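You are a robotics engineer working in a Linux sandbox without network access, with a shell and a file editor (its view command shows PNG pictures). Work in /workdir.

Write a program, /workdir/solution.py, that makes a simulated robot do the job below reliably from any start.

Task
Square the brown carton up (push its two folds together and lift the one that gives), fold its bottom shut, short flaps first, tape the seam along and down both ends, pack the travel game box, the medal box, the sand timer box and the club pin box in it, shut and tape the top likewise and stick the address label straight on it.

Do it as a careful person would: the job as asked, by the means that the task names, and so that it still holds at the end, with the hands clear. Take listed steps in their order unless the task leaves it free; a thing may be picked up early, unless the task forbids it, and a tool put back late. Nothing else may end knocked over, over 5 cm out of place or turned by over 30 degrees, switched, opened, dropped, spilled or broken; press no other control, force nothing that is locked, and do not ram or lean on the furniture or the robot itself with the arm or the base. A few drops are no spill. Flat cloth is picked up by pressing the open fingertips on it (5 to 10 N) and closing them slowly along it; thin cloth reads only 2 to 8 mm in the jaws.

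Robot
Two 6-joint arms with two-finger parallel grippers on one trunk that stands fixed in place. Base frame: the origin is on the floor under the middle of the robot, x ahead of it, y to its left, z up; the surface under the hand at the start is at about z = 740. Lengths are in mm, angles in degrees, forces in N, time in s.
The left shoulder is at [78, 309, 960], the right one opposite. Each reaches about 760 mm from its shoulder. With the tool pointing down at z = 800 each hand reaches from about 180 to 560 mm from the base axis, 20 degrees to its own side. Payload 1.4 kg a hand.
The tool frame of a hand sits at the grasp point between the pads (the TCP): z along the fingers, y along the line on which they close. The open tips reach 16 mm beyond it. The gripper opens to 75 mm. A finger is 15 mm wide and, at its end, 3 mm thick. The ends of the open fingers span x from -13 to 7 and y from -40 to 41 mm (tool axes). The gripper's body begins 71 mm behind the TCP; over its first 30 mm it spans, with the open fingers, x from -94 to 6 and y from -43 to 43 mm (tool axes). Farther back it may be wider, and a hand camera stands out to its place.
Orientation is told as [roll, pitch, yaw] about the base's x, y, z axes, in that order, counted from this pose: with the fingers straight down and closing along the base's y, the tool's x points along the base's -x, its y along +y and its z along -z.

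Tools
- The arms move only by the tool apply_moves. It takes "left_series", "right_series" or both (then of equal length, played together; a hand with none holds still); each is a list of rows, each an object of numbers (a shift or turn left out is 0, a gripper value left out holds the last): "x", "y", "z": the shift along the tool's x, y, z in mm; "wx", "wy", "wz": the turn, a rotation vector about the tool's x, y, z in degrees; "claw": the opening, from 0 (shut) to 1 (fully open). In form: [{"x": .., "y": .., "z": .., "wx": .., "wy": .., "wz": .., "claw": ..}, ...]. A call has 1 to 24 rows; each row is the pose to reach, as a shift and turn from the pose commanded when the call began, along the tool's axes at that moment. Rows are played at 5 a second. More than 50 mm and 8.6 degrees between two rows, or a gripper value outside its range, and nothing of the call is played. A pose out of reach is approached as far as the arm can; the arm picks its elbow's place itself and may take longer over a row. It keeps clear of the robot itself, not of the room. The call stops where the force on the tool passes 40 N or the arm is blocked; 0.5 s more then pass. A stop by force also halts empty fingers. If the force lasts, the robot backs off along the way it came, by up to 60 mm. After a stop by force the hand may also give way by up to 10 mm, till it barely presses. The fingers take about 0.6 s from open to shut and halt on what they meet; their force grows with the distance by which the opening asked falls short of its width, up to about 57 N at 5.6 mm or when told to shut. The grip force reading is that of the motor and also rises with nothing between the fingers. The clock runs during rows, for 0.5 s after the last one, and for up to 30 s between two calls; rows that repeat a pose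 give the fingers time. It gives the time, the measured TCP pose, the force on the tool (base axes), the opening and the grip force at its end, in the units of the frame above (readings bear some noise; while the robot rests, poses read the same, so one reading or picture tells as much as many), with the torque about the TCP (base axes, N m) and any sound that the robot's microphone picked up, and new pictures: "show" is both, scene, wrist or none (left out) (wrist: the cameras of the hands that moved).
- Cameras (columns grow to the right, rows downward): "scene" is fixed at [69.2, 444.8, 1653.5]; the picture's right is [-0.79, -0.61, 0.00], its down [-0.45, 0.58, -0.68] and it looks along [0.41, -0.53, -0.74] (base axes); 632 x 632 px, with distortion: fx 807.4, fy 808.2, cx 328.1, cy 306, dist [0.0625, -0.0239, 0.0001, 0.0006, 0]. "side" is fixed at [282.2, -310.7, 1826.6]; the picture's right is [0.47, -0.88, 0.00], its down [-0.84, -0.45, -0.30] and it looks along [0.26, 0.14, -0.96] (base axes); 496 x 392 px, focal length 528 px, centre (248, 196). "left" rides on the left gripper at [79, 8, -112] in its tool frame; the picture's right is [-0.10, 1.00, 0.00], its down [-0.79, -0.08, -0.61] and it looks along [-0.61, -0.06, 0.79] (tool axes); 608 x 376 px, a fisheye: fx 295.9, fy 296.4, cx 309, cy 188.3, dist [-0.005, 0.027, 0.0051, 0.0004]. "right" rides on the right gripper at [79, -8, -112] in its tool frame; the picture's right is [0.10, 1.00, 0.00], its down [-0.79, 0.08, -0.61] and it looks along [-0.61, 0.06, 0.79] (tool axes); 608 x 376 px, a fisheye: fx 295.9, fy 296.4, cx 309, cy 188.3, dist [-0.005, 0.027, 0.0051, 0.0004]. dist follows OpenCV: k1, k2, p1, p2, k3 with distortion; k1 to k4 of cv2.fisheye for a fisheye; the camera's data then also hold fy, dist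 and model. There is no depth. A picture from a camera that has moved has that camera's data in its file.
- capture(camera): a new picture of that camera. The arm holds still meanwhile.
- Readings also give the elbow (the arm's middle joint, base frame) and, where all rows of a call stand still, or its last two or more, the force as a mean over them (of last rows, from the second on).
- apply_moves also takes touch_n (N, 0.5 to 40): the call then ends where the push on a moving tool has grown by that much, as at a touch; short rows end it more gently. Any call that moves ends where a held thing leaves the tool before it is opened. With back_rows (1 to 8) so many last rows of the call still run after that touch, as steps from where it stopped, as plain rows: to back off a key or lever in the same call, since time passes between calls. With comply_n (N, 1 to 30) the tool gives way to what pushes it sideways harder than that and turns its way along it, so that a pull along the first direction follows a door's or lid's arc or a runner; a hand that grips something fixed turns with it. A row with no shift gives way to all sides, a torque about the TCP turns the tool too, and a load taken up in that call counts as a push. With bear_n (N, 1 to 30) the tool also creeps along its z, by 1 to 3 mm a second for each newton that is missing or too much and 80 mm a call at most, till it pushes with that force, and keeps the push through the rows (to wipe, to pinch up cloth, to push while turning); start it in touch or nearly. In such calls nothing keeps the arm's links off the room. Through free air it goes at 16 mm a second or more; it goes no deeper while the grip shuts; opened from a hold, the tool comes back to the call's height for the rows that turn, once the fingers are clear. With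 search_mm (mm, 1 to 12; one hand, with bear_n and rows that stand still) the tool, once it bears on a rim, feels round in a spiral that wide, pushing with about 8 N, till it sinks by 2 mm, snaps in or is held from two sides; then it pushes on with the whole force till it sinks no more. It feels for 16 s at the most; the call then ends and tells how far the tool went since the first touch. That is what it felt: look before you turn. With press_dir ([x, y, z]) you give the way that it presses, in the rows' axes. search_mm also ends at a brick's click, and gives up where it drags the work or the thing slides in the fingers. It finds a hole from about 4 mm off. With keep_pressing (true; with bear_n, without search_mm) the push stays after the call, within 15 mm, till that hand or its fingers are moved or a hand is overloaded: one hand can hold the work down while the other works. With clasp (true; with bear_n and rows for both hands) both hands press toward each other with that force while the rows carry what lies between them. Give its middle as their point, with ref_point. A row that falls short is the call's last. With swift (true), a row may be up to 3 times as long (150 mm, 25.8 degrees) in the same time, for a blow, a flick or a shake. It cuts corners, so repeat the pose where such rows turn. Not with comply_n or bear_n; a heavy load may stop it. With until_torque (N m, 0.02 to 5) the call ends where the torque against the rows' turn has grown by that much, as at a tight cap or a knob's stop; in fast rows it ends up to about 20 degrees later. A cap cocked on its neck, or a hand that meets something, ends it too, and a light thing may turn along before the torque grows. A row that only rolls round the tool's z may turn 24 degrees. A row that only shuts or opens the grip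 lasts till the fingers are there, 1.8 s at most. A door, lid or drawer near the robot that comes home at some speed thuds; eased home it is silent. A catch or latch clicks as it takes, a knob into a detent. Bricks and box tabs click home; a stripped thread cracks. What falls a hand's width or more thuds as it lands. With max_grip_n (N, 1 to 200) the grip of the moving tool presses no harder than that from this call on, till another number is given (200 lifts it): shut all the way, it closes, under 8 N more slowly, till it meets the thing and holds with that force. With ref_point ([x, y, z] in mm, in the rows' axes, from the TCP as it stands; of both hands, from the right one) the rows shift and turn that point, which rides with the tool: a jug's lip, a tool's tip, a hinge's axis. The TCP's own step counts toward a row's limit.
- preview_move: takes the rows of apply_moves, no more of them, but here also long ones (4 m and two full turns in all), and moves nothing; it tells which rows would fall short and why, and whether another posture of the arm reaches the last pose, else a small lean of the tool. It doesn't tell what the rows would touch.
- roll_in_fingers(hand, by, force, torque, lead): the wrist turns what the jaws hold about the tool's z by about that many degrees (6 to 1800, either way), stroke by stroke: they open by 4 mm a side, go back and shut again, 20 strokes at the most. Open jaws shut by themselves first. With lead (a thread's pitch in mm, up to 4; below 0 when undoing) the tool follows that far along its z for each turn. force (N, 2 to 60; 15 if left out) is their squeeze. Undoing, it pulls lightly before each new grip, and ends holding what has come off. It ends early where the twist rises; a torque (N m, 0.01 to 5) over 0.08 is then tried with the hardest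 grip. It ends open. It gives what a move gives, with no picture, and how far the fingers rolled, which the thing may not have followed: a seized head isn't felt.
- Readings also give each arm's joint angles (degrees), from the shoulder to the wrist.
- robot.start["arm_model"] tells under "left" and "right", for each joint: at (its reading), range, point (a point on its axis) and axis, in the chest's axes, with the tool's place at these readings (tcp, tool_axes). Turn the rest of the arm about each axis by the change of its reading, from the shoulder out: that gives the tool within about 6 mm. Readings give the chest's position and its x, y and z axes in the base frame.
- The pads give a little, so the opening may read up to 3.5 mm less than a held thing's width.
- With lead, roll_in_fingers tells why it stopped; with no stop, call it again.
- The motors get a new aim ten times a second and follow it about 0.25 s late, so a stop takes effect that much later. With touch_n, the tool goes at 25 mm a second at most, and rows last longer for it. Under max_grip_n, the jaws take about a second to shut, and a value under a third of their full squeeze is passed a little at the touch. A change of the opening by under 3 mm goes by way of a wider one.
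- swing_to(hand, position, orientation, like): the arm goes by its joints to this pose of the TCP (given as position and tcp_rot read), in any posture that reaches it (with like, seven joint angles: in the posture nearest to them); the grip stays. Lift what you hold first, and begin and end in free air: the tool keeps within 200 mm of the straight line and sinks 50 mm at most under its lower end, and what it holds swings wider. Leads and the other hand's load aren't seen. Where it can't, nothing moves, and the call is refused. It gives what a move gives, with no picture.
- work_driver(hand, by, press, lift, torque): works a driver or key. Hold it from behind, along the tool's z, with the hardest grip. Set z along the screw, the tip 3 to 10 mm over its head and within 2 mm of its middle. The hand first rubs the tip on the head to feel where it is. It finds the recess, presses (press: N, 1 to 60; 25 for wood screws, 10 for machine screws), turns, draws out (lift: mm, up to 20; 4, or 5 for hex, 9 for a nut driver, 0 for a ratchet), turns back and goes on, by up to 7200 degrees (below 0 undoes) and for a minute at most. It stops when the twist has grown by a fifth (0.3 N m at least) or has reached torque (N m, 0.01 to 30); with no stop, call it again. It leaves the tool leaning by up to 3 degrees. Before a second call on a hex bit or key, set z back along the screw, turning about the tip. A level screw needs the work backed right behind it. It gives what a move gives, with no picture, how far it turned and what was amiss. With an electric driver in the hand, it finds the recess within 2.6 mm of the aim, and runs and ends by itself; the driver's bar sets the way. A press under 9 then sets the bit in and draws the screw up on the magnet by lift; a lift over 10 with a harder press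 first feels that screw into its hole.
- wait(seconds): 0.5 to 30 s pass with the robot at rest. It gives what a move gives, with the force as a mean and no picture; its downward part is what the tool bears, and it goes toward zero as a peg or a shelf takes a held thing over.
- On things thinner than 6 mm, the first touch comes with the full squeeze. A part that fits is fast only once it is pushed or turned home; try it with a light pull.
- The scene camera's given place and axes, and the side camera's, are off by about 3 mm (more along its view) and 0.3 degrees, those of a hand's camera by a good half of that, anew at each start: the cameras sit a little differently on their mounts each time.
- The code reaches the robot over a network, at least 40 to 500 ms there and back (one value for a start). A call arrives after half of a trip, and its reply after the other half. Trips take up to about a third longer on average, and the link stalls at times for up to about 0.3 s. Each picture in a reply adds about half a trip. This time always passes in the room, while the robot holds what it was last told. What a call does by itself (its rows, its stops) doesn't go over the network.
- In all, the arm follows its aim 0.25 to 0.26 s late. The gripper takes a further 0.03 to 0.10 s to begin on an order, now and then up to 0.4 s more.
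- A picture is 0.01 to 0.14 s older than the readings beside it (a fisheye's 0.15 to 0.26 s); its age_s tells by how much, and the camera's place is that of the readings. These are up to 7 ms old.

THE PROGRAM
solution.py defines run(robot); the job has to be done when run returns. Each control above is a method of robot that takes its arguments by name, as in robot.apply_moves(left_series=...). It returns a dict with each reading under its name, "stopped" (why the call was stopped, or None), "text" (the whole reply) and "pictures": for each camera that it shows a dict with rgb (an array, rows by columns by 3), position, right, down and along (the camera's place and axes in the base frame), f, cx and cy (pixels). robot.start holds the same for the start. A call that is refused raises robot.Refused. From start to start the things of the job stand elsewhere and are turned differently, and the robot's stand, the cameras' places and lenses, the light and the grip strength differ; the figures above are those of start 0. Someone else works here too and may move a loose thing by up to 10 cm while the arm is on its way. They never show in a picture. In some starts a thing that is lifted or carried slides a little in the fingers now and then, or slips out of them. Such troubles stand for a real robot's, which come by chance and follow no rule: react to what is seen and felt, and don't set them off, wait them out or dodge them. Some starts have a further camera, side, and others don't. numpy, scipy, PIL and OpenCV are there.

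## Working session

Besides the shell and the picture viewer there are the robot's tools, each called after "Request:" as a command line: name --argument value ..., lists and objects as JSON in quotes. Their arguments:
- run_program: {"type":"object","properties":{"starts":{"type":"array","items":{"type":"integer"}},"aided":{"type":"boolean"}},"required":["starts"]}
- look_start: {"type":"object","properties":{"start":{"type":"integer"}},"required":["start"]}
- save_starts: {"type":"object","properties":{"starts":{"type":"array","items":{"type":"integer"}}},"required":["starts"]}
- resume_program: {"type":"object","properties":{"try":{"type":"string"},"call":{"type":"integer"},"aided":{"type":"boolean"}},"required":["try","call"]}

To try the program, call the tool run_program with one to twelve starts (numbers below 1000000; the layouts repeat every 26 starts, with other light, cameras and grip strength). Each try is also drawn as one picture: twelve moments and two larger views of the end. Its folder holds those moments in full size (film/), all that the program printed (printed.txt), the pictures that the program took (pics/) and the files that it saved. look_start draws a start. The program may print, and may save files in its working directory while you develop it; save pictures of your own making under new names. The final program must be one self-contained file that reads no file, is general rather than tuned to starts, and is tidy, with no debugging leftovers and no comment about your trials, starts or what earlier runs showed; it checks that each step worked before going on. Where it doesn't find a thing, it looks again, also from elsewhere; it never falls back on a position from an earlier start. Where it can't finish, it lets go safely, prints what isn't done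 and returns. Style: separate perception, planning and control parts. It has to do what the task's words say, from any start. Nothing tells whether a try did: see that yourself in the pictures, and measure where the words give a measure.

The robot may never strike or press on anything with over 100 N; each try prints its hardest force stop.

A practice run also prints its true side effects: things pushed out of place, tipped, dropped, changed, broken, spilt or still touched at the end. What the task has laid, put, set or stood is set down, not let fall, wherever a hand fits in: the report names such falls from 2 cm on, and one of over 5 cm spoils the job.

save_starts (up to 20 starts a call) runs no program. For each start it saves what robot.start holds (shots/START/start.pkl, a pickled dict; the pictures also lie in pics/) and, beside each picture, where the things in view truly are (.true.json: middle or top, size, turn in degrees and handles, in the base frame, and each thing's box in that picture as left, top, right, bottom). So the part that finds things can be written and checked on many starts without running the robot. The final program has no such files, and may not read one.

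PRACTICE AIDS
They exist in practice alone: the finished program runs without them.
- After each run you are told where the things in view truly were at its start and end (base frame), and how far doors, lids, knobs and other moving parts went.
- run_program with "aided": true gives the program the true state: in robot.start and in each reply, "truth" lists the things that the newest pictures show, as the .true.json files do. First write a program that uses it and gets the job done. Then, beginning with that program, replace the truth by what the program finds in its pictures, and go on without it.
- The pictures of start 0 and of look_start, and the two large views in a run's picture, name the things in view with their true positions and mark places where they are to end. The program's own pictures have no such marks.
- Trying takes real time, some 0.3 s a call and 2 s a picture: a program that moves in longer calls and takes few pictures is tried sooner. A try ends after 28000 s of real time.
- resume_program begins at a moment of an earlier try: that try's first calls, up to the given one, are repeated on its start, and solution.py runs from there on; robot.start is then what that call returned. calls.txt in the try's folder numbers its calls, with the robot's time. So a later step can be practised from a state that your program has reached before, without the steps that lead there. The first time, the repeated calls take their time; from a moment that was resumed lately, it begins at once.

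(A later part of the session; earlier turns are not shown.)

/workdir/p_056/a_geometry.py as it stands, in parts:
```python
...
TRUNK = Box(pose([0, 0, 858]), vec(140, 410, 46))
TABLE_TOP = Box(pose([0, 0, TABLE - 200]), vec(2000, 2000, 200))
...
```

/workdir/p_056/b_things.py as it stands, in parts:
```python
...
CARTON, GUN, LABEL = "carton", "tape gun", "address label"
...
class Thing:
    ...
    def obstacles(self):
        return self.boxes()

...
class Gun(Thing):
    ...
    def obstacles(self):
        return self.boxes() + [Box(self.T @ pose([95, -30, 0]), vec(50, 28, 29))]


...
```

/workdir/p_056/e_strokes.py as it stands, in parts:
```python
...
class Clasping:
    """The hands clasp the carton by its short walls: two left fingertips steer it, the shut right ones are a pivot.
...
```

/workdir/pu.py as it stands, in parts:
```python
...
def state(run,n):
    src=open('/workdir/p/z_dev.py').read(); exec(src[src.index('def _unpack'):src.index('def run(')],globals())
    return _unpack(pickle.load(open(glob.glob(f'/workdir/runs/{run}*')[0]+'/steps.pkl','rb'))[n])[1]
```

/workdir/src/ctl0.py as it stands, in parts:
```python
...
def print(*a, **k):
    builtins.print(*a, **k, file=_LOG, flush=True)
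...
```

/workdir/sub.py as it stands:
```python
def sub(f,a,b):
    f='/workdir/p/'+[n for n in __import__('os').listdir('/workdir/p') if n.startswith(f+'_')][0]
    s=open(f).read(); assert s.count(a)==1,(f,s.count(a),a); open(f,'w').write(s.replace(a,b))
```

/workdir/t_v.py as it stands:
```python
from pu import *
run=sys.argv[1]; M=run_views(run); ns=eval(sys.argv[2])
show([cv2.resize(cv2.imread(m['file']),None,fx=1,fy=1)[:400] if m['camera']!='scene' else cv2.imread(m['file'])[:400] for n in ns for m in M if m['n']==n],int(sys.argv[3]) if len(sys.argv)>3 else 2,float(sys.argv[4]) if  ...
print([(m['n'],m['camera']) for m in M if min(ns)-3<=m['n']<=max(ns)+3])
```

```bash
cd /workdir; python3 - <<'E'
from sub import sub
sub('z','isinstance(o, (Thing, Calibration))','isinstance(o, (Thing, Calibration, Labelling))')
E
for s in 52 62 70 75; do echo "=== $s"; grep -E "^\[[0-9]+\] (==|TROUBLE|FAILED|TEXT|travel|   label|   search|   held: )" runs/056_start$s/log.txt | grep -v "heard" | cut -c1-200; done
```

```text
=== 52
[0] == 0 find the things t=0
[26] travel game box (array([558.5, 182.7, 757. ]), 146.1)
[26] == 1 square the carton up t=49
[29] TROUBLE square:2483 > lay_out:2428 > clear:2403 > shift:2387 > carry:2383 > pick:2320 > approach:2313 > observe:2247 the medal box is not where it was
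[46]    search (array([730.6, -42.7, 753. ]), -10.723055615381805, array([0., 0., 1.]), array([56., 50., 26.])) ['[729.0, -43.0, 753.0] 168.0']
[49] TROUBLE square:2483 > lay_out:2428 > clear:2403 > shift:2387 > carry:2383 > pick:2320 > approach:2313 > observe:2247 the medal box is not where it was
[66]    search (array([730.4, -45.9, 753. ]), 79.79236110997985, array([0., 0., 1.]), array([56., 50., 26.])) ['[729.0, -43.0, 753.0] 168.0']
[69] TROUBLE square:2483 > lay_out:2428 > clear:2403 > shift:2387 > carry:2383 > pick:2320 > approach:2313 > observe:2247 the medal box is not where it was
[86]    search (array([730. , -48.3, 753. ]), 79.30764878698271, array([0., 0., 1.]), array([56., 50., 26.])) ['[729.0, -43.0, 753.0] 168.0']
[89] TROUBLE square:2483 > lay_out:2428 > clear:2403 > shift:2387 > carry:2383 > pick:2320 > approach:2313 > observe:2247 the medal box is not where it was
[106]    search (array([731. , -44.2, 753. ]), 157.9555639644546, array([0., 0., 1.]), array([56., 50., 26.])) ['[729.0, -43.0, 753.0] 168.0']
[106] TROUBLE square:2483 > lay_out:2428 > clear:2403 > parking:1725 > cheapest:1306 > cheapest:1300 > plan:1723 > any_transfer:1688 > cheapest:1306 > cheapest:1300 > <lambda>:1688 > transfer:1683 > c
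[116] FAILED attempt:2872 > square:2483 > lay_out:2428 > clear:2403 > parking:1725 > cheapest:1306 > cheapest:1300 > plan:1723 > any_transfer:1688 > cheapest:1306 > cheapest:1300 > <lambda>:1688 > tra
=== 62
[0] == 0 find the things t=0
[26] travel game box (array([530.1, -20.9, 757. ]), 99.5)
[26] == 1 square the carton up t=51
[124] == 2 stand it bottom up t=248
[171] TROUBLE <lambda>:2890 > turn:2566 > roll:2544 > bring:2478 the carton does not get to its place
[222] TROUBLE <lambda>:2890 > turn:2566 > roll:2544 > bring:2478 the carton does not get to its place
[273] TROUBLE <lambda>:2890 > turn:2566 > roll:2544 > bring:2478 the carton does not get to its place
[324] TROUBLE <lambda>:2890 > turn:2566 > roll:2544 > bring:2478 the carton does not get to its place
[355] == 3 fold the short flaps of the bottom t=531
[407] TEXT ['stopped in row 2 (right hand): the held thing left the tool; the commanded pose is now the measured one']
[408] TEXT ['stopped in row 2 (right hand): the held thing left the tool; the commanded pose is now the measured one']
[410] TEXT ['stopped in row 2 (right hand): the held thing left the tool; the commanded pose is now the measured one']
[427] TEXT ['stopped in row 2 (right hand): the held thing left the tool; the commanded pose is now the measured one']
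[429] TEXT ['stopped in row 2 (right hand): the held thing left the tool; the commanded pose is now the measured one']
[441] == 4 fold the long flaps of the bottom t=673
[444] travel left miss [ 3.3 -0.7  7. ] 0.9
[502] == 5 tape the bottom t=767
[514]    held: turn 12 shift -4.0,24.0 support 0.35
[587] == 6 put the tape gun down t=903
[599] == 7 turn it over t=927
[672] == 8 pack the travel game box t=1030
[699] travel left miss [3.1 1.  7.1] 0.6
[740] == 9 pack the medal box t=1134
[790] == 10 pack the sand timer box t=1204
[802]    held: turn -16 shift 0.0,20.0 support 0.85
[838] == 11 pack the club pin box t=1272
[865] == 12 fold the short flaps of the top t=1309
[926] TEXT ['stopped in row 2 (right hand): the held thing left the tool; the commanded pose is now the measured one']
[927] TEXT ['stopped in row 2 (right hand): the held thing left the tool; the commanded pose is now the measured one']
[948] TEXT ['stopped in row 2 (right hand): the held thing left the tool; the commanded pose is now the measured one']
[960] == 13 fold the long flaps of the top t=1455
[1003] == 14 tape the top t=1520
[1034] travel right miss [-4.2  1.  -6.8] 0.4
[1069] == 15 put the tape gun down t=1627
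[1078] == 16 put the tape gun back t=1650
[1090] travel right miss [ -3.7   1.1 -10. ] 0.8
[1091]    held: turn 16 shift 16.0,24.0 support 0.39
[1101] == 17 take the label t=1678
[1113]    label in hand 1.0 0.5333333333333333 ['[588.0, -32.0, 876.0] -74.0']
=== 70
[0] == 0 find the things t=0
[26] travel game box (array([464.2, -27.4, 757. ]), 100.2)
[26] == 1 square the carton up t=54
[154] == 2 stand it bottom up t=310
[175] == 3 fold the short flaps of the bottom t=343
[234] TEXT ['stopped in row 2 (right hand): the held thing left the tool; the commanded pose is now the measured one']
[252] TEXT ['stopped in row 2 (right hand): the held thing left the tool; the commanded pose is now the measured one']
[253] TEXT ['stopped in row 2 (right hand): the held thing left the tool; the commanded pose is now the measured one']
[255] TEXT ['stopped in row 2 (right hand): the held thing left the tool; the commanded pose is now the measured one']
[256] TEXT ['stopped in row 2 (right hand): the held thing left the tool; the commanded pose is now the measured one']
[257] TEXT ['stopped in row 2 (right hand): the held thing left the tool; the commanded pose is now the measured one']
[269] == 4 fold the long flaps of the bottom t=498
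[333] == 5 tape the bottom t=607
[338] TROUBLE tape:2674 > ready_gun:2669 > shift:2387 > carry:2383 > pick:2323 > settle:2111 > servo:2101 > move:2093 > play:2043 > commands:2028 a pose is out of the right arm's reach
[357]    held: turn 0 shift 4.0,12.0 support 0.69
[394] TROUBLE tape:2690 > check_grasp:2351 > check_held:2347 the tape gun has slipped out
[395] TEXT ['stopped in row 1 (right hand): the held thing left the tool; the commanded pose is now the measured one']
[399] travel left miss [0.9 1.7 7.3] 0.7
[439] travel left miss [2.  1.9 6.5] 0.8
[448]    held: turn 12 shift -4.0,16.0 support 0.79
[461] TROUBLE tape:2691 > lay_tape:2744 the tape does not cut
[476] travel left miss [0.5 2.9 7. ] 1.0
[483] travel left miss [0.5 2.  7.3] 0.9
[522] travel left miss [2.2 1.4 7.6] 0.6
[543] == 6 put the tape gun down t=938
[552] == 7 turn it over t=962
[583] travel left miss [-0.8  2.3  7. ] 0.2
[605] travel left miss [1.3 1.  7.1] 0.7
[625] == 8 pack the travel game box t=1070
[627] travel left miss [2.  2.1 8.5] 0.6
[654] TROUBLE <lambda>:2891 > pack:2771 > shift:2387 > carry:2383 > pick:2327 the fingers do not get round the travel game box
[713] == 9 pack the medal box t=1217
[751]    held: turn -8 shift 4.0,12.0 support 1.00
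[763] == 10 pack the sand timer box t=1288
[813] == 11 pack the club pin box t=1364
[860] == 12 fold the short flaps of the top t=1433
[920] TEXT ['stopped in row 2 (right hand): the held thing left the tool; the commanded pose is now the measured one']
[921] TEXT ['stopped in row 2 (right hand): the held thing left the tool; the commanded pose is now the measured one']
[922] TEXT ['stopped in row 2 (right hand): the held thing left the tool; the commanded pose is now the measured one']
[923] TEXT ['stopped in row 2 (right hand): the held thing left the tool; the commanded pose is now the measured one']
[923] TROUBLE fold_short_flaps:2648 > crease:2637 > move:2093 > play:2051 > send:2074 stopped in row 2 (right hand): the held thing left the tool; the commanded pose is now the measured one
[924] TEXT ['stopped in row 2 (right hand): the held thing left the tool; the commanded pose is now the measured one']
[926] TROUBLE fold_short_flaps:2648 > crease:2630 > approach:2312 > place_hands:2308 > _spy_travel:2945 > travel:2122 > route:1223 the right arm finds no free way
[929] TEXT ['stopped in row 4 (right hand): the held thing left the tool; the commanded pose is now the measured one']
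[981] TEXT ['stopped in row 2 (right hand): the held thing left the tool; the commanded pose is now the measured one']
[993] == 13 fold the long flaps of the top t=1665
[1037] == 14 tape the top t=1734
[1063]    held: turn 0 shift 0.0,4.0 support 0.94
[1087]    held: turn 16 shift 0.0,16.0 support 0.90
[1099] == 15 put the tape gun down t=1843
[1103]    held: turn 20 shift -4.0,24.0 support 0.68
[1110] == 16 put the tape gun back t=1866
[1123]    held: turn 0 shift 0.0,20.0 support 0.67
[1133] == 17 take the label t=1897
[1147]    label in hand 1.0 0.3333333333333333 ['[520.0, 4.0, 873.0] -79.0']
=== 75
[0] == 0 find the things t=0
[26] travel game box (array([514.9,  82.7, 757. ]), 84.7)
[26] == 1 square the carton up t=55
[27] travel left miss [ 4.6 -1.8  8.6] 1.5
[38]    held: turn 0 shift -8.0,8.0 support 1.00
[74]    held: turn 4 shift -4.0,4.0 support 1.00
[153] == 2 stand it bottom up t=323
[174] == 3 fold the short flaps of the bottom t=361
[253] TEXT ['stopped in row 2 (right hand): the held thing left the tool; the commanded pose is now the measured one']
[255] TEXT ['stopped in row 2 (right hand): the held thing left the tool; the commanded pose is now the measured one']
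[267] == 4 fold the long flaps of the bottom t=515
[331] == 5 tape the bottom t=622
[380]    held: turn 0 shift 0.0,4.0 support 0.84
[404]    held: turn 16 shift -4.0,8.0 support 0.81
[416] == 6 put the tape gun down t=769
[428] == 7 turn it over t=796
[483] == 8 pack the travel game box t=880
[551] == 9 pack the medal box t=999
[586]    held: turn 0 shift 0.0,-12.0 support 0.84
[598] == 10 pack the sand timer box t=1068
[610]    held: turn 0 shift -4.0,8.0 support 0.98
[624] TROUBLE <lambda>:2891 > pack:2773 > carry:2383 > pick:2320 > approach:2314 the sand timer box has moved
[683] == 11 pack the club pin box t=1209
[731] == 12 fold the short flaps of the top t=1281
[818] == 13 fold the long flaps of the top t=1432
[861] == 14 tape the top t=1502
[888]    held: turn 12 shift -4.0,20.0 support 0.54
[914]    held: turn 12 shift -4.0,12.0 support 0.83
[924] travel right miss [-2.   4.7 -9.2] 2.2
[927] TROUBLE tape:2695 the tape does not hold the lid from end to end
[932]    held: turn -4 shift 4.0,0.0 support 0.74
[1011] == 15 put the tape gun down t=1770
[1021] == 16 put the tape gun back t=1791
[1043] == 17 take the label t=1822
[1057]    label in hand 0.6666666666666666 0.0 ['[593.0, 234.0, 882.0] -121.0']
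```

```bash
cd /workdir; cat f.sh; W=230 ./f.sh 056 52 26 50; grep -E "TROUBLE|FAILED" runs/056_start52/log.txt | tail -2 | cut -c150-600; python3 t_v.py 056_start52 '[28,29,44,45,46]' 3 .8
```

```text
#!/bin/bash
# f.sh run start from to [extra -v pattern]
sed 's/array//g; s/np.float64//g; s/  */ /g; s/\[ /[/g; s/the commanded pose is now.*//' runs/$1_start$2/log.txt | awk -F'[][]' -v a=$3 -v b=$4 '$2>=a && $2<=b' | grep -Ev "done, cpu${5:+|$5}" | cut -c1-${W:-175}
[26] carton (([532.8, -298.4, 746.1]), -92.1)
[26] tape gun (([560.6, -584.6, 769. ]), 10.0)
[26] address label (([674.9, 68.1, 815. ]), -0.5)
[26] travel game box (([558.5, 182.7, 757. ]), 146.1)
[26] medal box (([727.6, -44.4, 753. ]), 167.5)
[26] sand timer box (([403.5, 114.9, 757. ]), 118.7)
[26] club pin box (([563.8, 49.5, 752. ]), 129.6)
[26] edge 340.0 walls [855, 855, 865, 840, 835, 835, 835, 840, 840, 850] [1.6 1.3 -2.9 -0.1 0.1 0. 0.4 -0.4 0.2 -0.7 1.7 1.3] [0.5 0.4 -1. -0.1 0.1 0.1 -0.7 0.3 -0.4 0.2 -1. 1.4]
[26] == 1 square the carton up t=49
[26] place (([435., -220.]), -50) (([435., -175.]), -95) (([533.8, -298.5]), -92) (([533.8, -298.5]), -92)
[29] locate 1.3 [734.5 -41. 753. ] 167.7 support 0.92/92 tint 0.15 {}
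[29] locate 1.0 [734.2 -41.2 753. ] 167.7 support 0.93/92 tint 0.15 {}
[29] truth ['[729.0, -43.0, 753.0] 168.0']
[29] TROUBLE square:2483 > lay_out:2428 > clear:2403 > shift:2387 > carry:2383 > pick:2320 > approach:2313 > observe:2247 the medal box is not where it was
[39] locate 1.3 [534.2 -298.3 746.1] -92.1 support 0.92/479 tint 1.00 {'skew': 2}
[39] truth [533.5 -298. 746.5] -92.0 fbf0 ftf0 kbf0 kw178 lbf0 ltf0 lw2 rbf0 rw2
[39] learnt [533.7 -298.6 746.1] -92.1 0.94 [2]
[46] search (([730.6, -42.7, 753. ]), -10.723055615381805, ([0., 0., 1.]), ([56., 50., 26.])) ['[729.0, -43.0, 753.0] 168.0']
[46] place (([435., -220.]), -50) (([435., -175.]), -95) (([533.7, -298.6]), -92) (([533.7, -298.6]), -92)
[49] locate 1.3 [733.9 -41.2 753. ] -12.0 support 0.93/94 tint 0.23 {}
[49] locate 1.0 [733.1 -41.9 753. ] -11.0 support 0.93/94 tint 0.19 {}
[49] truth ['[729.0, -43.0, 753.0] 168.0']
[49] TROUBLE square:2483 > lay_out:2428 > clear:2403 > shift:2387 > carry:2383 > pick:2320 > approach:2313 > observe:2247 the medal box is not where it was
> cheapest:1300 > <lambda>:1688 > transfer:1683 > cheapest:1306 > cheapest:1300 > plan:1676 the right hand has no reach
cheapest:1306 > cheapest:1300 > <lambda>:1688 > transfer:1683 > cheapest:1306 > cheapest:1300 > plan:1676 Trouble('the right hand has no reach')
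[(28, 'scene'), (29, 'right'), (36, 'scene'), (37, 'side'), (38, 'left'), (39, 'right'), (43, 'scene'), (44, 'side'), (45, 'left'), (46, 'right'), (48, 'scene'), (49, 'right')]
```

View /workdir/view/a.jpg

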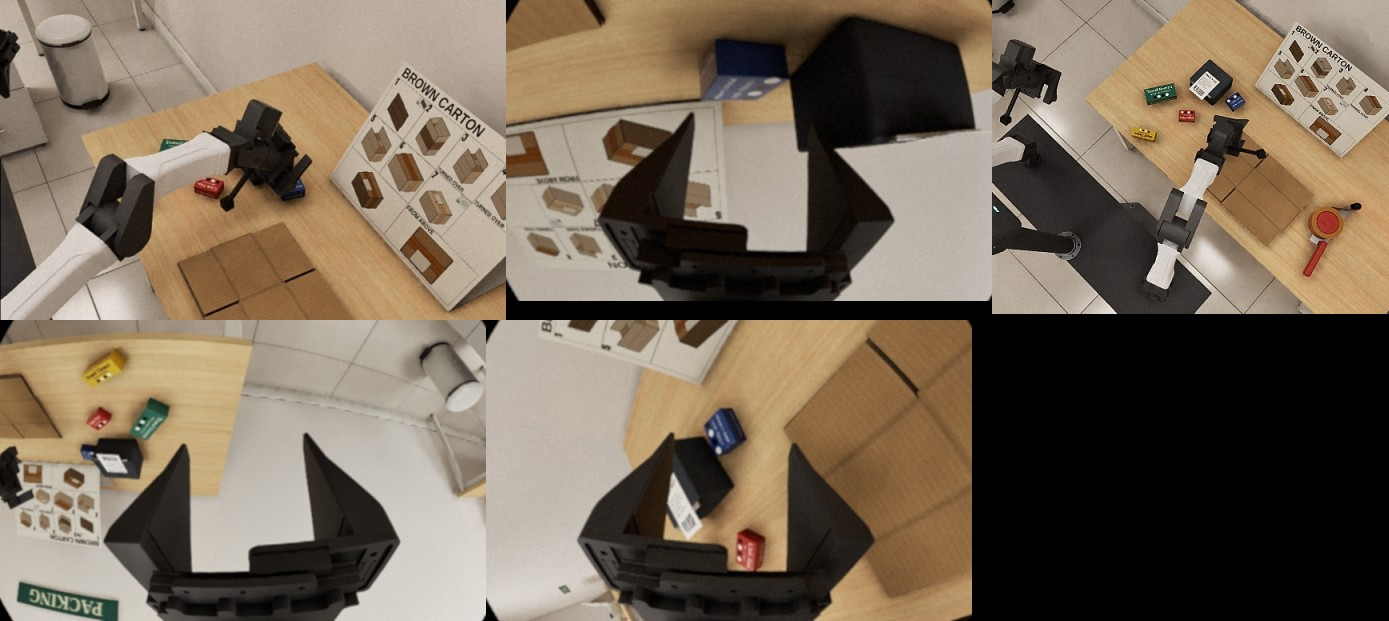

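```bash
cd /workdir; sed -n 1,186p p/f_placing.py; sed -n 236,330p p/f_placing.py
```

```text
# =============================================================================
# PLANNING: picking and placing
# =============================================================================
TAPING_GRASP = pose([-57, -17, -1], axes(mix(-Z, X, 30), y=-Y))
Grasps = namedtuple("Grasps", "T cost width")                   # poses of the tool in a thing's frame
Goals = namedtuple("Goals", "paths cost")                       # for each goal, a thing's poses on its way down
Transfer = namedtuple("Transfer", "hand grasp width path cost seize")      # the fingers close at seize, and then hold at grasp
ASKEW = sorted(itertools.product((0, -10, 10, -20, 20), repeat=2), key=lambda pair: abs(pair[0]) + 1.2 * abs(pair[1]))[:-4]


def grasps_of(thing):
    """From above, leaning about the line on which the fingers close; the gun by its handle, close to its weight."""
    if isinstance(thing, Gun):
        lean, flip = grid(range(20, 51, 5), (-1, 1))
        on_edge = abs(thing.rest[2, 2]) < 0.5
        R = thing.rest[:3, :3].T @ axes(mix(-Z, X, lean), y=np.multiply.outer(flip, Y))
        T = pose(vec(-50, -17, 0) + (8 if on_edge else -3) * thing.rest[2, :3], R)
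        return Grasps(T, np.abs(lean - 28) / 5, np.full(len(T), Gun.HANDLE_HEIGHT if on_edge else Gun.HANDLE_WIDTH))
    depths = sorted({16, np.clip(thing.size[2] - 8, 16, 26)})
    turn, lean, offset, depth = grid((0, 90, 180, 270), range(-55, 56, 5), range(-22, 23, 11), depths)
    width, length = thing.size[np.int32(turn % 180 == 0)], thing.size[np.int32(turn % 180 != 0)]
    ahead = np.clip(offset + 8 * sin(lean), 14 - length / 2, length / 2 - 14)
    tips = ahead[:, None] * level(turn) + (thing.size[2] / 2 - depth)[:, None] * Z
    T = reach(tips, axes(mix(-Z, level(turn), lean), y=level(turn + 90))).T
    cost = np.abs(lean) / 6 + np.abs(offset) * 14 / length + np.maximum(0, width - 53) * 2 + (depths[-1] - depth) * 0.6
    return Grasps(T[width < 62], cost[width < 62], width[width < 62])


def askew(T, twist, tilt):
    """Grasps with the hand turned about its fingertips. As the fingers close, they turn the thing to match."""
    R = turned(Z, twist) @ Rotation.from_rotvec(tilt * np.cross(T[:, :3, 1], Z), degrees=True).as_matrix() @ T[:, :3, :3]
    return reach(T[:, :3, 3] + T[:, :3, :3] @ TIP, R).T


def body(thing):
    """Balls that stand for a thing, in its own frame."""
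    if isinstance(thing, Gun):
        return Gun.BALLS
    radius = max(thing.parts()[0].half[2], 8.0)
    x, y = grid(*[np.linspace(-h, h, int(h / 9) + 2) for h in thing.parts()[0].half[:2] - radius + 3])
    return np.column_stack([x, y, 0 * x, 0 * x + radius])


def onto_table(places, cost):
    return Goals(np.stack([shifted(places, 45 * Z), places], 1), cost)


def transfer(thing, goals, boxes, hands=HANDS, grasps=None, needed=ROOM_NEEDED, turn=(0, 0)):
    """How one hand best takes a thing to one of the goals. A thing with no pose may lie anywhere."""
    grasps = grasps or grasps_of(thing)
    seizes = askew(grasps.T, *turn)
    lifts = [] if thing.T is None else [thing.T, shifted(thing.T, 45 * Z)]

    def plan(option):
        hand, width = option
        reachable = grasps.width == width
        for T in lifts:
            q = joint_angles(hand, T @ seizes)
            reachable &= joint_margin(q) > MARGIN_NEEDED
            if reachable.any():
                reachable[reachable] = room_of(hand, q[reachable], working_shape(hand, width + 8), boxes) > needed
        k, g = (index.astype(int) for index in grid(np.flatnonzero(reachable), range(len(goals.paths))))
        if not len(k):
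            raise Trouble(f"the {hand} hand has no reach")
        stages = [(Aim(T @ grasps.T[k]), boxes) for T in np.swapaxes(goals.paths[g], 0, 1)[::-1]]
        stages += [(Aim(T @ seizes[k]), boxes) for T in lifts]
        choice = choose(hand, stages, grasps.cost[k] + goals.cost[g], width + 8, needed=needed)
        k, g = k[choice.index], g[choice.index]
        return Transfer(hand, grasps.T[k], width, goals.paths[g], choice.cost, seizes[k])

    return cheapest(itertools.product(hands, set(grasps.width)), plan)[1]


def any_transfer(thing, goals, boxes, hands=HANDS):
    """A transfer; if the thing is hard to get at, one that takes it askew."""
    return cheapest(ASKEW, lambda turn: transfer(thing, goals, boxes, hands, turn=turn), enough=1)[1]


def free_places(thing, xs, ys, yaws, table, boxes, room):
    """Level poses at which a thing would lie on bare table, clear of some boxes; and how clear."""
    x, y, yaw = grid(xs, ys, yaws)
    T = pose(np.column_stack([x, y, 0 * x + TABLE + thing.rise]), turned(Z, yaw))
    balls = placed(T, body(thing))
    rim = balls[..., :3] + (balls[..., 3:] + 12) * unit(balls[..., :3] - T[:, None, :3, 3])
    T, balls = T[table.holds(rim)], balls[table.holds(rim)]
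    clear = room_to_boxes(balls, [box for box in boxes if box is not TABLE_TOP])
    return T[clear > room], clear[clear > room]


def suited(places, hand, grasp, opening, boxes, count):
    """Of some places, those at which a hand can use a grasp with the most ease."""
    q = joint_angles(hand, places @ grasp)
    margin = np.minimum(joint_margin(q), joint_margin(joint_angles(hand, shifted(places @ grasp, 70 * Z))))
    places, q, margin = (values[margin > MARGIN_NEEDED + 4] for values in (places, q, margin))
    if not len(places):
        raise Trouble("there is no free place in reach")
    room = room_of(hand, q, working_shape(hand, opening), [box for box in boxes if box is not TABLE_TOP])
    cost = np.maximum(0, 25 - margin) + 3 * np.maximum(0, ROOM_WANTED - room)
    best = np.argsort(cost)[:count]
    return places[best], cost[best]


def parking(item, table, boxes, keep_out):
    """A transfer that takes an item out of some zones, or else nearer to where both hands get at it."""
    def plan(zones):
        places, room = free_places(item, range(260, 680, 20), range(-60, 420, 20), range(0, 360, 30), table, boxes + zones, 16)
        away = norm(places[:, :2, 3] - [390, 130])
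        cost = away / 15 + np.maximum(0, 32 - room) + np.maximum(0, places[:, 0, 3] - 560) / 5 + angle_between(places, item.T) / 60
        cost[(away > norm(item.centre[:2] - [390, 130]) - 50) & (not zones)] = np.inf
        best = np.argsort(cost)[:200 if zones else 2000:2 if zones else 13]
        return any_transfer(item, onto_table(places[best], cost[best]), boxes)

    return cheapest([[box._replace(half=box.half - [8, 8, 0]) for box in keep_out], []], plan, enough=1)[1]


def turning_gun(gun, table, boxes, keep_out):
    """A transfer that lays the gun so that the right hand can take it for taping."""
    places, _ = free_places(gun, range(380, 620, 30), range(-720, -400, 25), range(10, 100, 8), table, boxes + keep_out, 20)
    places, cost = suited(places, "right", TAPING_GRASP, 50, boxes, 150)
    cost = cost + distance(places, gun.T) / 40 + angle_between(places, gun.T) / 10
    return any_transfer(gun, onto_table(places, cost), boxes, ["right"])


def righting(gun, table, boxes):
    """A transfer that sets a fallen gun down so far over that it settles on its next side."""
    flat, paths, costs = Gun.fallen(-Z, 0, 0, 0), [], []
    places, room = free_places(flat, range(360, 620, 30), range(-740, -400, 30), range(0, 360, 15), table, boxes, 25)
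    places, room = places[np.argsort(-room)[:400]], np.sort(room)[::-1][:400]
    hub_side = np.sign(gun.rest[1, 2])
    for roll in (78, -78) if gun.rest[2, 2] < -0.5 else hub_side * vec(38, 50):
        R = rotation(roll * X)
        tilted = gun.changed(T=pose(R=R) @ gun.rest)
        ends = shifted(places @ tilted.T, (tilted.rise - flat.rise) * Z)
        paths.append(np.stack([shifted(ends, 45 * places[:, :3, :3] @ R[:, 2] + 15 * Z), ends], 1))
        costs.append(np.maximum(0, 70 - room) / 5 + distance(places, gun.T) / 30 + angle_between(ends, gun.T) / 20)
    return any_transfer(gun, Goals(np.vstack(paths), np.concatenate(costs)), boxes, ["right"])


def homing(gun, home, boxes):
    """A transfer that lays the gun at its own place, or close to it."""
    x, y, yaw = grid(range(-20, 21, 10), range(-20, 21, 10), range(-18, 19, 6))
    places = home.T @ pose(np.column_stack([x, y, 0 * x]), turned(Z, yaw))
    return any_transfer(gun, onto_table(places, np.hypot(x, y) / 2 + np.abs(yaw)), boxes, ["right"])


# Where each item goes: what it lies on, and its place across the carton. All keep to the middle of its length,
# out of the short flaps' way.
SLOTS = {"travel game box": (None, 31.0), "medal box": ("travel game box", 34.0),
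         "sand timer box": (None, -30.0), "club pin box": ("sand timer box", -30.0)}


def into_carton(item, carton, packed):
    """Goals in an item's slot. The hand comes down in the middle and swings the item out toward the long wall."""
    below, across = SLOTS[item.name]
    aside = {name: apply(inv(carton.T), other.centre)[1] for name, other in packed.items()}
    if below in packed:
        across += np.clip(aside[below] - SLOTS[below][1], -12, 12)
    floor = max([TABLE + 2 * BOARD] + [other.centre[2] + other.rise for name, other in packed.items()
                                       if abs(aside[name] - across) < (other.size[1] + item.size[1]) / 2 - 6])
    along, inset, tilt = grid((0, 4, 8), (0, 3, 6), (0, 5, 10, 14))
    side, rise = np.sign(across), floor + item.size[2] / 2 + item.size[1] / 2 * sin(tilt)
    over = carton.lid + FLAP + 12 - floor
    path = []
    for up, share, ease in ((over, 0, 8), (0.7 * over, 0, 0), (0.43 * over, 0.45, 0), (0.19 * over, 0.9, 0), (0, 1, 0)):
        p = lid_point(carton, along, (across - side * inset) * share) * [1, 1, 0] + np.multiply.outer(rise + up, Z)
        path.append(pose(p, carton.T[:3, :3] @ turned(X, side * tilt * share + ease)))
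    return Goals(np.stack(path, 1), along / 2 + 2.2 * inset + tilt / 2)


def packing(item, carton, packed, table, boxes):
    """The transfer that packs an item, or else one that lays it where a hand can take it for that; and which it is."""
    goals, grasps = into_carton(item, carton, packed), grasps_of(item)
    grasps = Grasps(*(field[grasps.width == item.size[1]] for field in grasps))
    about = boxes + carton.boxes()
    ideal = transfer(item.changed(T=None), goals, about, grasps=grasps, needed=0)
    try:
        direct = transfer(item, goals, about, grasps=grasps, needed=0)
        if direct.cost < ideal.cost + 14:
            return direct, True
    except Trouble:
        pass
    places, _ = free_places(item, range(240, 560, 20), range(-420, 200, 20), range(0, 360, 15), table, about, 25)
    places, cost = suited(places[places[:, 1, 3] > min(item.centre[1], 0) - 120], ideal.hand, ideal.grasp, 75, about, 120)
    return any_transfer(item, onto_table(places, cost), about), False



def work_zone(place):
    return zone(place, 165, 175, 128, 128)


def work_place(carton, label, table, boxes):
    """The standing carton at a place where all the work on it is in reach."""
    x, y, yaw = grid(range(385, 481, 10), range(-280, -159, 15), (-55, -50, -46))
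    standing = carton.skewed(90).rolled()
    for i in np.argsort(np.hypot(1.3 * (x - 405), y + 220) + 3 * np.abs(yaw + 50)):
        place = standing.at(x[i], y[i], yaw[i])
        if x[i] > table.edge + 88 and room_between([zone(place, 120, 120, 115, 115)], boxes) > 5:
            upright = place.folded(WALLS, 90, LOWER).resting()
            try:
                Labelling(label, upright.folded(WALLS, 90), boxes)
                for stage in (place, upright):
                    Folding(stage.folded(SHORT, 90), LONG, boxes)
                    Folding(stage, SHORT, boxes)
                return place
            except Trouble:
                continue
    raise Trouble("there is no room to work")


def turning_place(place, table, boxes):
    """The standing carton close to the work place, where the hands can roll it in any of its ways."""
    dx, dy, yaw = grid(range(-15, 61, 15), range(-30, 76, 15), (-85, -90, -95))

    def plan(i):
        spot = place.at(place.centre[0] + dx[i], place.centre[1] + dy[i], yaw[i])
        if room_between(turning_zones(spot)[:1], boxes) < 5:
            raise Trouble("there is no room to turn the carton")
        shut = spot.folded(WALLS, 90)
        plans = [Clasping(stage, spot, boxes, taped=True) for stage in (shut, shut.rolled())] + [Clasping(spot.rolled(), spot, boxes)]
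        plans.append(Folding(spot, SHORT, boxes, floppy=True))
        Slide(place.folded(WALLS, 90), spot, boxes)
        return Choice(spot, max(plan.cost for plan in plans) + effort[i] / 5, ())

    effort = np.hypot(dx, dy - 45) + 2 * np.abs(yaw + 90)
    return cheapest(np.argsort(effort), plan, enough=4)[1].index


def turning_zones(spot):
    """What the carton and the low left hand pass over."""
    return [zone(spot, 135, 135, 130, 130), zone(spot, 330, 0, 35, 75)]


def shadow(place):
    """Where the carton would keep the hands from an item."""
    return zone(place.at(*place.centre[:2], -90), 200, 400, -90, 500)


def track(carton, goal):
    """What the flat carton passes over on its way to a goal."""
    return [zone(between(carton, goal, share), 188, 188, 126, 126) for share in np.linspace(1, 0, 6)]


def squaring_zones(flat, spot):
    """What the carton passes over from the squaring place on to the turning place, and what the hands do."""
    return ([zone(between(flat.skewed(90), spot, share), 115, 115, 128, 128) for share in np.linspace(0, 1, 5)]
            + [zone(flat, 205, 205, 60, 60), zone(flat, 300, 0, 110, 75)])


def next_stop(carton, goal, boxes):
    """Where to slide the flat carton first: to the goal if that way is free, or else to a place from which it is."""
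    least = min(4, room_between(track(carton, goal)[-1:], boxes) - 2)
    dx, dy = grid(range(-120, 41, 40), range(-120, 121, 30))
    stops = [carton.at(carton.centre[0] + dx[i], carton.centre[1] + dy[i], carton.yaw) for i in np.argsort(np.hypot(dx, dy))[1:]]
    for stop in [goal, *stops]:
        if room_between(track(carton, stop) + track(stop, goal), boxes) > least:
            return stop
    raise Trouble("there is no way for the flat carton")


def squaring_place(carton, spot, table, boxes):
    """The flat carton where it can be squared up (where it lies, if that will do), and its next stop on the way."""
    dx, dy, yaw = grid(range(-140, 61, 20), range(-120, 161, 20), (carton.yaw, -100, -94, -88, -82))
    effort = np.hypot(dx, dy) + 2 * np.abs(wrap(yaw - carton.yaw))
    effort[effort < 30] *= 20
    for i in np.argsort(effort):
        flat = carton.at(carton.centre[0] + dx[i], carton.centre[1] + dy[i], yaw[i])
        if not -104 < flat.yaw < -72 or Squaring.folds(flat, 2)[:, 0].min() < table.edge + 70:
            continue
        if room_between(squaring_zones(flat, spot)[:-1] + track(flat, flat)[:int(effort[i] > 0)], boxes) < 4:
            continue
        with contextlib.suppress(Trouble):
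            if Clasping(flat.skewed(90), spot, boxes).cost + Squaring(flat, boxes).cost < (50 if effort[i] else 75):
                return flat, next_stop(carton, flat, boxes)
    raise Trouble("there is no room to square the carton")
```

```bash
cd /workdir; W=200 ./f.sh 056 62 96 175 'locate'; W=200 ./f.sh 056 62 320 356 'locate'; grep -n "class Clasping" -A62 p/e_strokes.py; grep -n "class Slide" -A40 p/e_strokes.py
```

```text
[97] truth [473.5 -316.5 746.5] -86.0 fbf0 kbf0 ktf0 kw178 lbf0 ltf0 lw2 rbf0 rtf0 rw2
[97] learnt [476.1 -315.5 746.1] -85.5 0.94 []
[97] place (([405., -220.]), -50) (([405., -175.]), -95) (([476.1, -315.5]), -85) (([476.1, -315.5]), -85)
[103] truth [473.5 -316.5 746.5] -86.0 fbf0 kbf0 kw178 lbf0 ltf0 lw2 rbf0 rtf0 rw2
[103] learnt [476.1 -316. 746.1] -85.7 0.92 []
[105] rise [(-2.3), (-1.8)] {'right': ((20.0), (-1.0)), 'left': ((0.0), (-1.0))}
[112] square 0 (([3.2, 0.4, -0.9]), ([0.9, -10.3, -3.3])) (([1. , -6.5, -1.2]), ([-1. , 9.7, -3.3]))
[113] backed (([1. , -2.9, 1.7]), ([-0.4, 0.2, -2.5])) (([-0.3, 1.9, -3.5]), ([0.1, 1. , -4.4]))
[115] over [-0.5 5.1 -14.4] [1.1 0.7 -7.3]
[124] truth [471. -242. 818.5] -85.0 fbf0 kbf0 ktf0 kw88 lbf0 ltf0 lw92 rbf0 rw92
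[124] learnt [474.4 -241.8 818.5] -85.3 0.92 [91]
[124] == 2 stand it bottom up t=248
[130] truth [471. -242. 818.5] -85.0 kbf0 ktf0 kw88 lbf0 ltf0 lw92 rbf0 rtf0 rw92
[130] learnt [474.1 -242.2 818.5] -85.4 0.92 []
[140] truth [462.5 -224.5 818.5] -74.0 fbf1 kbf0 ktf0 kw88 lbf0 ltf0 lw92 rbf0 rtf0 rw92
[140] learnt [465.8 -224. 818.5] -73.9 0.96 []
[146] truth [462.5 -224.5 818.5] -74.0 fbf1 kbf0 ktf0 kw88 lbf0 ltf0 lw92 rbf0 rtf0 rw92
[146] learnt [465.3 -224.2 818.5] -74.1 0.97 []
[156] truth [454. -227.5 818.5] -76.0 fbf1 kbf0 ktf0 kw88 lbf0 ltf0 lw92 rbf0 rw92
[156] learnt [458. -227. 818.5] -76.3 0.93 []
[161] truth [454. -227.5 818.5] -76.0 kbf0 ktf0 kw88 lbf0 ltf0 lw92 rbf0 rtf0 rw92
[161] learnt [457.8 -226.7 818.5] -76.5 0.96 []
[171] truth [449. -228. 818.5] -77.0 fbf1 ftf0 kbf0 ktf0 kw88 lbf0 ltf0 lw92 rbf0 rw92
[171] learnt [453.2 -227.9 818.5] -77.2 0.94 []
[171] TROUBLE <lambda>:2890 > turn:2566 > roll:2544 > bring:2478 the carton does not get to its place
[324] truth [422. -228. 818.5] -84.0 fbf1 kbf0 ktf0 kw88 lbf0 ltf0 lw92 rbf0 rtf0 rw92
[324] learnt [426.3 -227.6 818.5] -83.9 0.93 []
[324] TROUBLE <lambda>:2890 > turn:2566 > roll:2544 > bring:2478 the carton does not get to its place
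[334] truth [422. -228. 818.5] -84.0 fbf1 ftf0 kbf0 ktf0 kw88 lbf0 ltf0 lw92 rbf0 rtf0 rw92
[334] learnt [426.3 -228. 818.5] -83.8 0.92 [92]
[340] truth [422. -228. 818.5] -84.0 fbf1 ftf0 kbf0 kw88 lbf0 ltf0 lw92 rbf0 rtf0 rw92
[340] learnt [426.1 -230.7 818.5] -84.2 0.88 []
[343] clasp [([-0.5, 0.7, -0.4, -0. , 0.5, 0.9, 0.9, 0.4, -0.2]), ([-0.1, 0.6, 0.8, 0.5, 0.7, -0.5, -0.9, 0.3, -0.4])] (([3.2, 3.8, -2.3]), ([0.5, -5. , 0.1])) (([-0.2, -1.6, -1.6]), ([-0.8, 5.2, 0.3]
[345] roll 2 [3.8 3. -1. ] [0.6 -2.8 -1.5] [426.1 -230.7 838.4] [420.5 -228.5 838. ] -83.0 fbf1 kbf0 ktf0 kw91 lbf0 ltf0 lw89 rbf0 rtf0 rw89
[348] roll 8 [0.9 1.5 -0.1] [-0.2 -1.6 -2.3] [415.6 -202.8 904.1] [410.5 -202.5 904. ] -90.0 fbf1 kbf0 kw91 lbf0 ltf0 lw89 rbf0 rtf0 rw89
[351] roll 14 [-1.1 2. -1.5] [0.9 -0.7 -0.3] [405. -175. 885.5] [399.5 -174. 886.5] -96.0 ftf0 kbf0 kw88 lbf0 ltf0 lw92 rbf0 rtf0 rw92
[355] truth [399.5 -173.5 866. ] -97.0 fbf1 ktf0 kw88 lbf0 ltf0 lw92 rbf0 rtf0 rw92
[355] learnt [404.1 -176.4 865.5] -96.5 0.93 [91]
[355] == 3 fold the short flaps of the bottom t=531
230:class Clasping:
231-    """The hands clasp the carton by its short walls: two left fingertips steer it, the shut right ones are a pivot.
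232-
233-    Unless tape keeps the carton square, the left fingertips lie along the wall's width, which does.
234-    """
235-
236-    FORCE = 6.0
237-
238-    def __init__(self, carton, goal, boxes, taped=False):
239-        path = rolling(carton, goal)
240-        places = [path[0], *path[1:-1:4], path[-1]]
241-        self.opening = {"left": 62.0 if taped else 72.0, "right": 0.0}
242-        self.R, self.cost, arm = {}, 0.0, ()
243-        for hand in ("right", "left"):
244-            if hand == "left":
245-                spin, tilt = grid(range(0, 360, 15), range(-30, 31, 10))
246-                line, astray = mix(Y, Z, spin), np.abs(wrap(spin - 90 * carton.lying, 180))
247-                R = axes(mix(X, np.cross(X, line), tilt), y=line)
248-                cost = np.abs(tilt) / 6 + (astray / 8 if taped else np.where(astray < 50, astray / 4, np.inf))
249-            else:
250-                R = rotation(90 * Y) @ ORIENTATIONS[slant(ORIENTATIONS, -Z) < PAD_SLANT]
251-                cost = slant(R, -X) / 4
252-            stages = [(self.aim(hand, place, R=R), boxes + place.boxes()) for place in places]
253-            stages += [(self.aim(hand, place, back=30, R=R), boxes) for place in (path[0], path[-1])]
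254-            choice = choose(hand, stages, cost, self.opening[hand], arm)
255-            self.R[hand], arm = R[choice.index], choice.arm
256-            self.cost += choice.cost
257-
258-    def aim(self, hand, carton, share=0.0, back=0.0, lifted=False, R=None):
259-        frame = carton.T[:3, :3] if hand == "left" else rotation(carton.yaw * Z)
260-        way = SIDE[hand] * carton.T[:3, 0]
261-        aim = touch(carton.centre - (HALF_LENGTH + back) * way, frame @ (self.R[hand] if R is None else R), way)
262-        return aim.pressing(share * self.FORCE * way + 0.5 * Z * lifted)
263-
264-
265-class Folding:
266-    """One hand folds a flap while the other backs the carton from the opposite side.
267-
268-    One of them, the fork, uses both open fingertips so that the carton cannot swing round. It folds last.
269-    While nothing else keeps the carton square, only the grip of the pads does.
270-    """
271-
272-    RADIUS = 61.0
273-
274-    def __init__(self, carton, walls, boxes, floppy=False):
275-        self.wall = dict(zip(HANDS, walls))
276-        self.fork, self.torque, self.last = ("left", 290.0, 100) if walls == SHORT else ("right", 430.0, 90)
277-        self.opening = {self.fork: FULL_OPENING, OTHER[self.fork]: 0.0}
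278-        self.backing_height = {self.fork: 25.0 if carton.angles[self.wall[self.fork], UPPER] < 12 else -12.0, OTHER[self.fork]: -12.0}
279-        self.style, self.cost, arm = {}, 0.0, ()
280-        for hand in (self.fork, OTHER[self.fork]):
281-            def stages(style, *moments):
282-                return [(self.aim(hand, carton, angle, radius, back=back, style=style),
283-                         boxes + carton.folded([self.wall[hand]], angle).boxes()) for angle, radius, back in moments]
284-
285-            inward = carton.flap_point(self.wall[hand], 0, 0)[2]
286-            tilt, flip = grid(range(30, 76, 5), (-1, 1))
287-            R = axes(mix(-Z, inward, tilt), y=np.multiply.outer(flip, np.cross(Z, inward)))
288-            R = R if hand == self.fork else ORIENTATIONS[slant(ORIENTATIONS, inward) < 95]
289-            cost = np.abs(slant(R, inward) - 42) / 3 + np.abs(slant(R, -Z) - 48) / 3
290-            ending = stages((R, 0 * R[:, 0]), (self.last, None, 0), (75, None, 0))
291-            last = R[choose(hand, ending, cost, self.opening[hand], arm[:1]).index]
292-            turns = rotation_vector(last.T @ R)
115:class Slide:
116-    """Two fingertips press on the carton's top and draw it over the table."""
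117-
118-    def __init__(self, carton, goal, boxes):
119-        if carton.flat:
120-            left = 90 - wrap(goal.yaw - carton.yaw) / 2 - carton.yaw
121-            spots, self.force, self.above = [85 * level(left), 105 * level(left + 25), 110 * level(left + 45)], 3.5, 40.0
122-        elif carton.lying:
123-            spots, self.force, self.above = [-85 * X], 1.5, 35.0
124-        else:
125-            springy = min(carton.angles[wall, UPPER] for wall in LONG) < 85
126-            spots, self.force, self.above = [vec(-80, 22, 0)], 7.0 if springy else 3.0, 65.0 if springy else 35.0
127-        places = [between(carton, goal, share) for share in (0, 0.5, 1)]
128-        R = ORIENTATIONS[slant(ORIENTATIONS, -Z) < 41]
129-
130-        def plan(spot):
131-            self.spots = {hand: SIDE[hand] * spot + (carton.top - carton.centre[2]) * Z for hand in HANDS}
132-            chosen, total, arm = {}, 0.0, ()
133-            for hand in HANDS:
134-                stages = [(self.aim(hand, place, R=R).off(up * Z), boxes) for place in places for up in (0, self.above)]
135-                cost = 25 * (slant(R, -Z) > PAD_SLANT) + np.abs(slant(R, -Z) - 20) / 3 + 15 * SIDE[hand] * R[:, 1, 2]
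136-                index, cost, arm = choose(hand, stages, cost, other_arm=arm)
137-                chosen[hand], total = R[index], total + cost
138-            return Choice((self.spots, chosen), total + 8 * (spot is not spots[0]), arm)
139-
140-        self.spots, self.R = cheapest(spots, plan)[1].index
141-
142-    def aim(self, hand, carton, before=None, R=None):
143-        aim = touch(apply(carton.T, self.spots[hand]), self.R[hand] if R is None else R, -Z, self.force)
144-        if before is None:
145-            return aim
146-        way = unit(apply(carton.T, self.spots[hand]) - apply(before.T, self.spots[hand]))
147-        return aim.pressing(aim.force + TABLE_FRICTION * (self.force + 0.5) * way)
148-
149-
150-class Dragging:
151-    """One hand pinches an upright flap from above and draws the standing carton over the table."""
152-
153-    OPENING, BITE, ABOVE = 44.0, 24.0, 46.0
154-
155-    def __init__(self, carton, goal, walls, boxes, hands=HANDS, other_arm=()):
```

```bash
cd /workdir; sed -n 1,114p p/e_strokes.py; cat > t1.py <<'E'
from pu import *
st=state('056_start62',124); th=st['things']; c=th[CARTON]; spot=st['spot']
for k,t in th.items(): print(k,t.centre,round(t.yaw))
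base=[TRUNK,TABLE_TOP]+st['table'].walls
for drop in [None,*th]:
    boxes=base+[b for k,t in th.items() if k not in (CARTON,drop) for b in t.obstacles()]
    try: print(drop,Clasping(c,spot,boxes).cost)
    except Trouble as e: print(drop,e)
E
OMP_NUM_THREADS=1 python3 t1.py
```

```text
# =============================================================================
# PLANNING: choosing how to hold the hand
# =============================================================================
DIRECTIONS_DOWN = vec(*[(tilt, azimuth) for tilt in range(0, 91, 10)
                        for azimuth in np.linspace(0, 360, max(1, round(36 * sin(tilt))), endpoint=False)]).T
ORIENTATIONS = (axes(mix(-Z, level(DIRECTIONS_DOWN[1]), DIRECTIONS_DOWN[0]), y=level(DIRECTIONS_DOWN[1] + 90))[:, None]
                @ np.array([rotation(roll * Z) for roll in range(0, 360, 15)])).reshape(-1, 3, 3)
ROOM_WANTED, ROOM_NEEDED, MARGIN_WANTED, MARGIN_NEEDED = 14.0, 5.0, 16.0, 4.0
PARKED = vec(-15, -30, 115, 70, 90, 0)                          # joint angles that keep an arm out of the other's way
EYE, SIGHT = vec(79, 0, -112), unit(vec(-0.49, 0, 0.87))        # a hand's camera, and its clearest line of sight


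def turned(axis, degrees):
    """Rotations about an axis."""
    return Rotation.from_rotvec(np.multiply.outer(degrees, axis), degrees=True).as_matrix()


def slant(R, direction):
    """The angle between the fingers and a direction."""
    return np.degrees(np.arccos(np.clip(R[..., 2] @ direction, -1, 1)))


def reach(p, R, point=TIP, force=0 * Z):
    """The aim that brings a point of the tool to p."""
    return Aim(pose(p - (R * point[..., None, :]).sum(-1), R), np.asarray(force, float), point)


def touch(p, R, way, force=0.0):
    """The aim at which the fingertips touch a surface at p, and press it this way."""
    return reach(p, R, TIP + np.clip(6 * way @ R, -1, 1) * vec(5.5, 3, 0), force * way)


def working_shape(hand, opening):
    """The hand's shape for a stroke: toward their tips, the fingers may come ever nearer to things."""
    fingers = np.vstack(finger_points(opening))
    fingers[:, 3] = -np.maximum(0, ROOM_WANTED - 0.2 * (TIP[2] - fingers[:, 2]))
    return np.vstack([fingers, palm_balls(hand, opening)])


Choice = namedtuple("Choice", "index cost arm")


def choose(hand, stages, cost, opening=0.0, other_arm=(), needed=ROOM_NEEDED):
    """The cheapest of many ways to do a stroke, allowing for joint limits and for room.

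    Each stage is an aim, which holds one pose for each way, and the boxes that are about then. The result also has
    the arm's balls at each stage, and other_arm is the same of the other arm.
    """
    q = joint_angles(hand, np.stack([aim.T for aim, _ in stages], 1))
    margin = joint_margin(q).min(1)
    cost = np.where(margin > MARGIN_NEEDED, cost + 1.5 * np.maximum(0, MARGIN_WANTED - margin), np.inf)
    order, shape = np.argsort(cost)[:np.isfinite(cost).sum()], working_shape(hand, opening)
    best, least = None, np.inf
    for first in range(0, len(order), 60):
        ways = order[first:first + 60]
        room = np.full(len(ways), ROOM_WANTED)
        for k, (_, boxes) in enumerate(stages):
            open_ = (room > needed) & (cost[ways] + 3 * (ROOM_WANTED - room) < least)
            ways, room = ways[open_], room[open_]
            if len(ways):
                room = np.minimum(room, room_of(hand, q[ways, k], shape, boxes, other_arm[k % len(other_arm)] if len(other_arm) else ()))
        for way, total in zip(ways, np.where(room > needed, cost[ways] + 3 * (ROOM_WANTED - room), np.inf)):
            best, least = (way, total) if total < least else (best, least)
    if best is None:
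        raise Trouble(f"the {hand} hand has no room or no reach")
    #D LAST.append((hand, int(least), int(margin[best]), int(min(room_of(hand, q[best, k][None], shape, b, other_arm[k % len(other_arm)] if len(other_arm) else ())[0] for k, (_, b) in enumerate(stages)))))
    return Choice(best, least, whole_arm(hand, q[best], hand_balls(hand, opening)))


def cheapest(options, plan, enough=None):
    """The option whose plan costs least, and that plan. The search may end once there are enough plans."""
    plans, trouble = [], Trouble("there is no way to do it")
    for option in options:
        try:
            plans.append((option, plan(option)))
        except Trouble as failure:
            trouble = failure
        if len(plans) == enough:
            break
    if not plans:
        raise trouble
    return min(plans, key=lambda pair: pair[1].cost)


#D LAST = []
def viewpoint(hand, target, way, span, near, boxes, other_arm):
    """An aim from which a hand's camera sees the target from about this far and this way, near some joint angles."""
    R = ORIENTATIONS[ORIENTATIONS @ SIGHT @ way > cos(50)]
    R, spans = np.concatenate([R] * 3), np.repeat(span * vec(0.85, 1, 1.2), len(R))
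    aim = Aim(pose(target - spans[:, None] * (R @ SIGHT) - R @ EYE, R))
    cost = (60 * (1 - R @ SIGHT @ way) + np.abs(spans / span - 1) * 30
            + np.nan_to_num(norm((joint_angles(hand, aim.T) - near) * JOINT_WEIGHT)) / 25)
    wide = [box._replace(half=box.half + 30) for box in boxes if box is not TRUNK] + [TRUNK]
    return Aim(aim.T[choose(hand, [(aim, wide)], cost, FULL_OPENING, [other_arm], needed=12).index])


# =============================================================================
# PLANNING: strokes on the carton
# =============================================================================
TABLE_FRICTION = 0.27
PAD_SLANT = 31.0                                                # at a greater slant, a fingertip touches with its slippery side


def apart(one, other):
    """How far a thing's rim is from where it is at another place."""
    return norm((one.centre - other.centre)[:2]) + 2.5 * abs(wrap(one.yaw - other.yaw))


def between(start, goal, share):
    """The carton part of the way from one place on the table to another."""
    x, y, _ = (1 - share) * start.centre + share * goal.centre
    return start.at(x, y, start.yaw + share * wrap(goal.yaw - start.yaw))

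Traceback (most recent call last):
  File "/workdir/t1.py", line 2, in <module>
    st=state('056_start62',124); th=st['things']; c=th[CARTON]; spot=st['spot']
  File "/workdir/pu.py", line 68, in state
    return _unpack(pickle.load(open(glob.glob(f'/workdir/runs/{run}*')[0]+'/steps.pkl','rb'))[n])[1]
                   ~~~~~~~~~~~^^^^^^^^^^^^^^^^^^^^^^^^^^^^^^^^^^^^^^^^^^^^^^^^^^^^^^^^^^^^^^^
EOFError: Ran out of input
```

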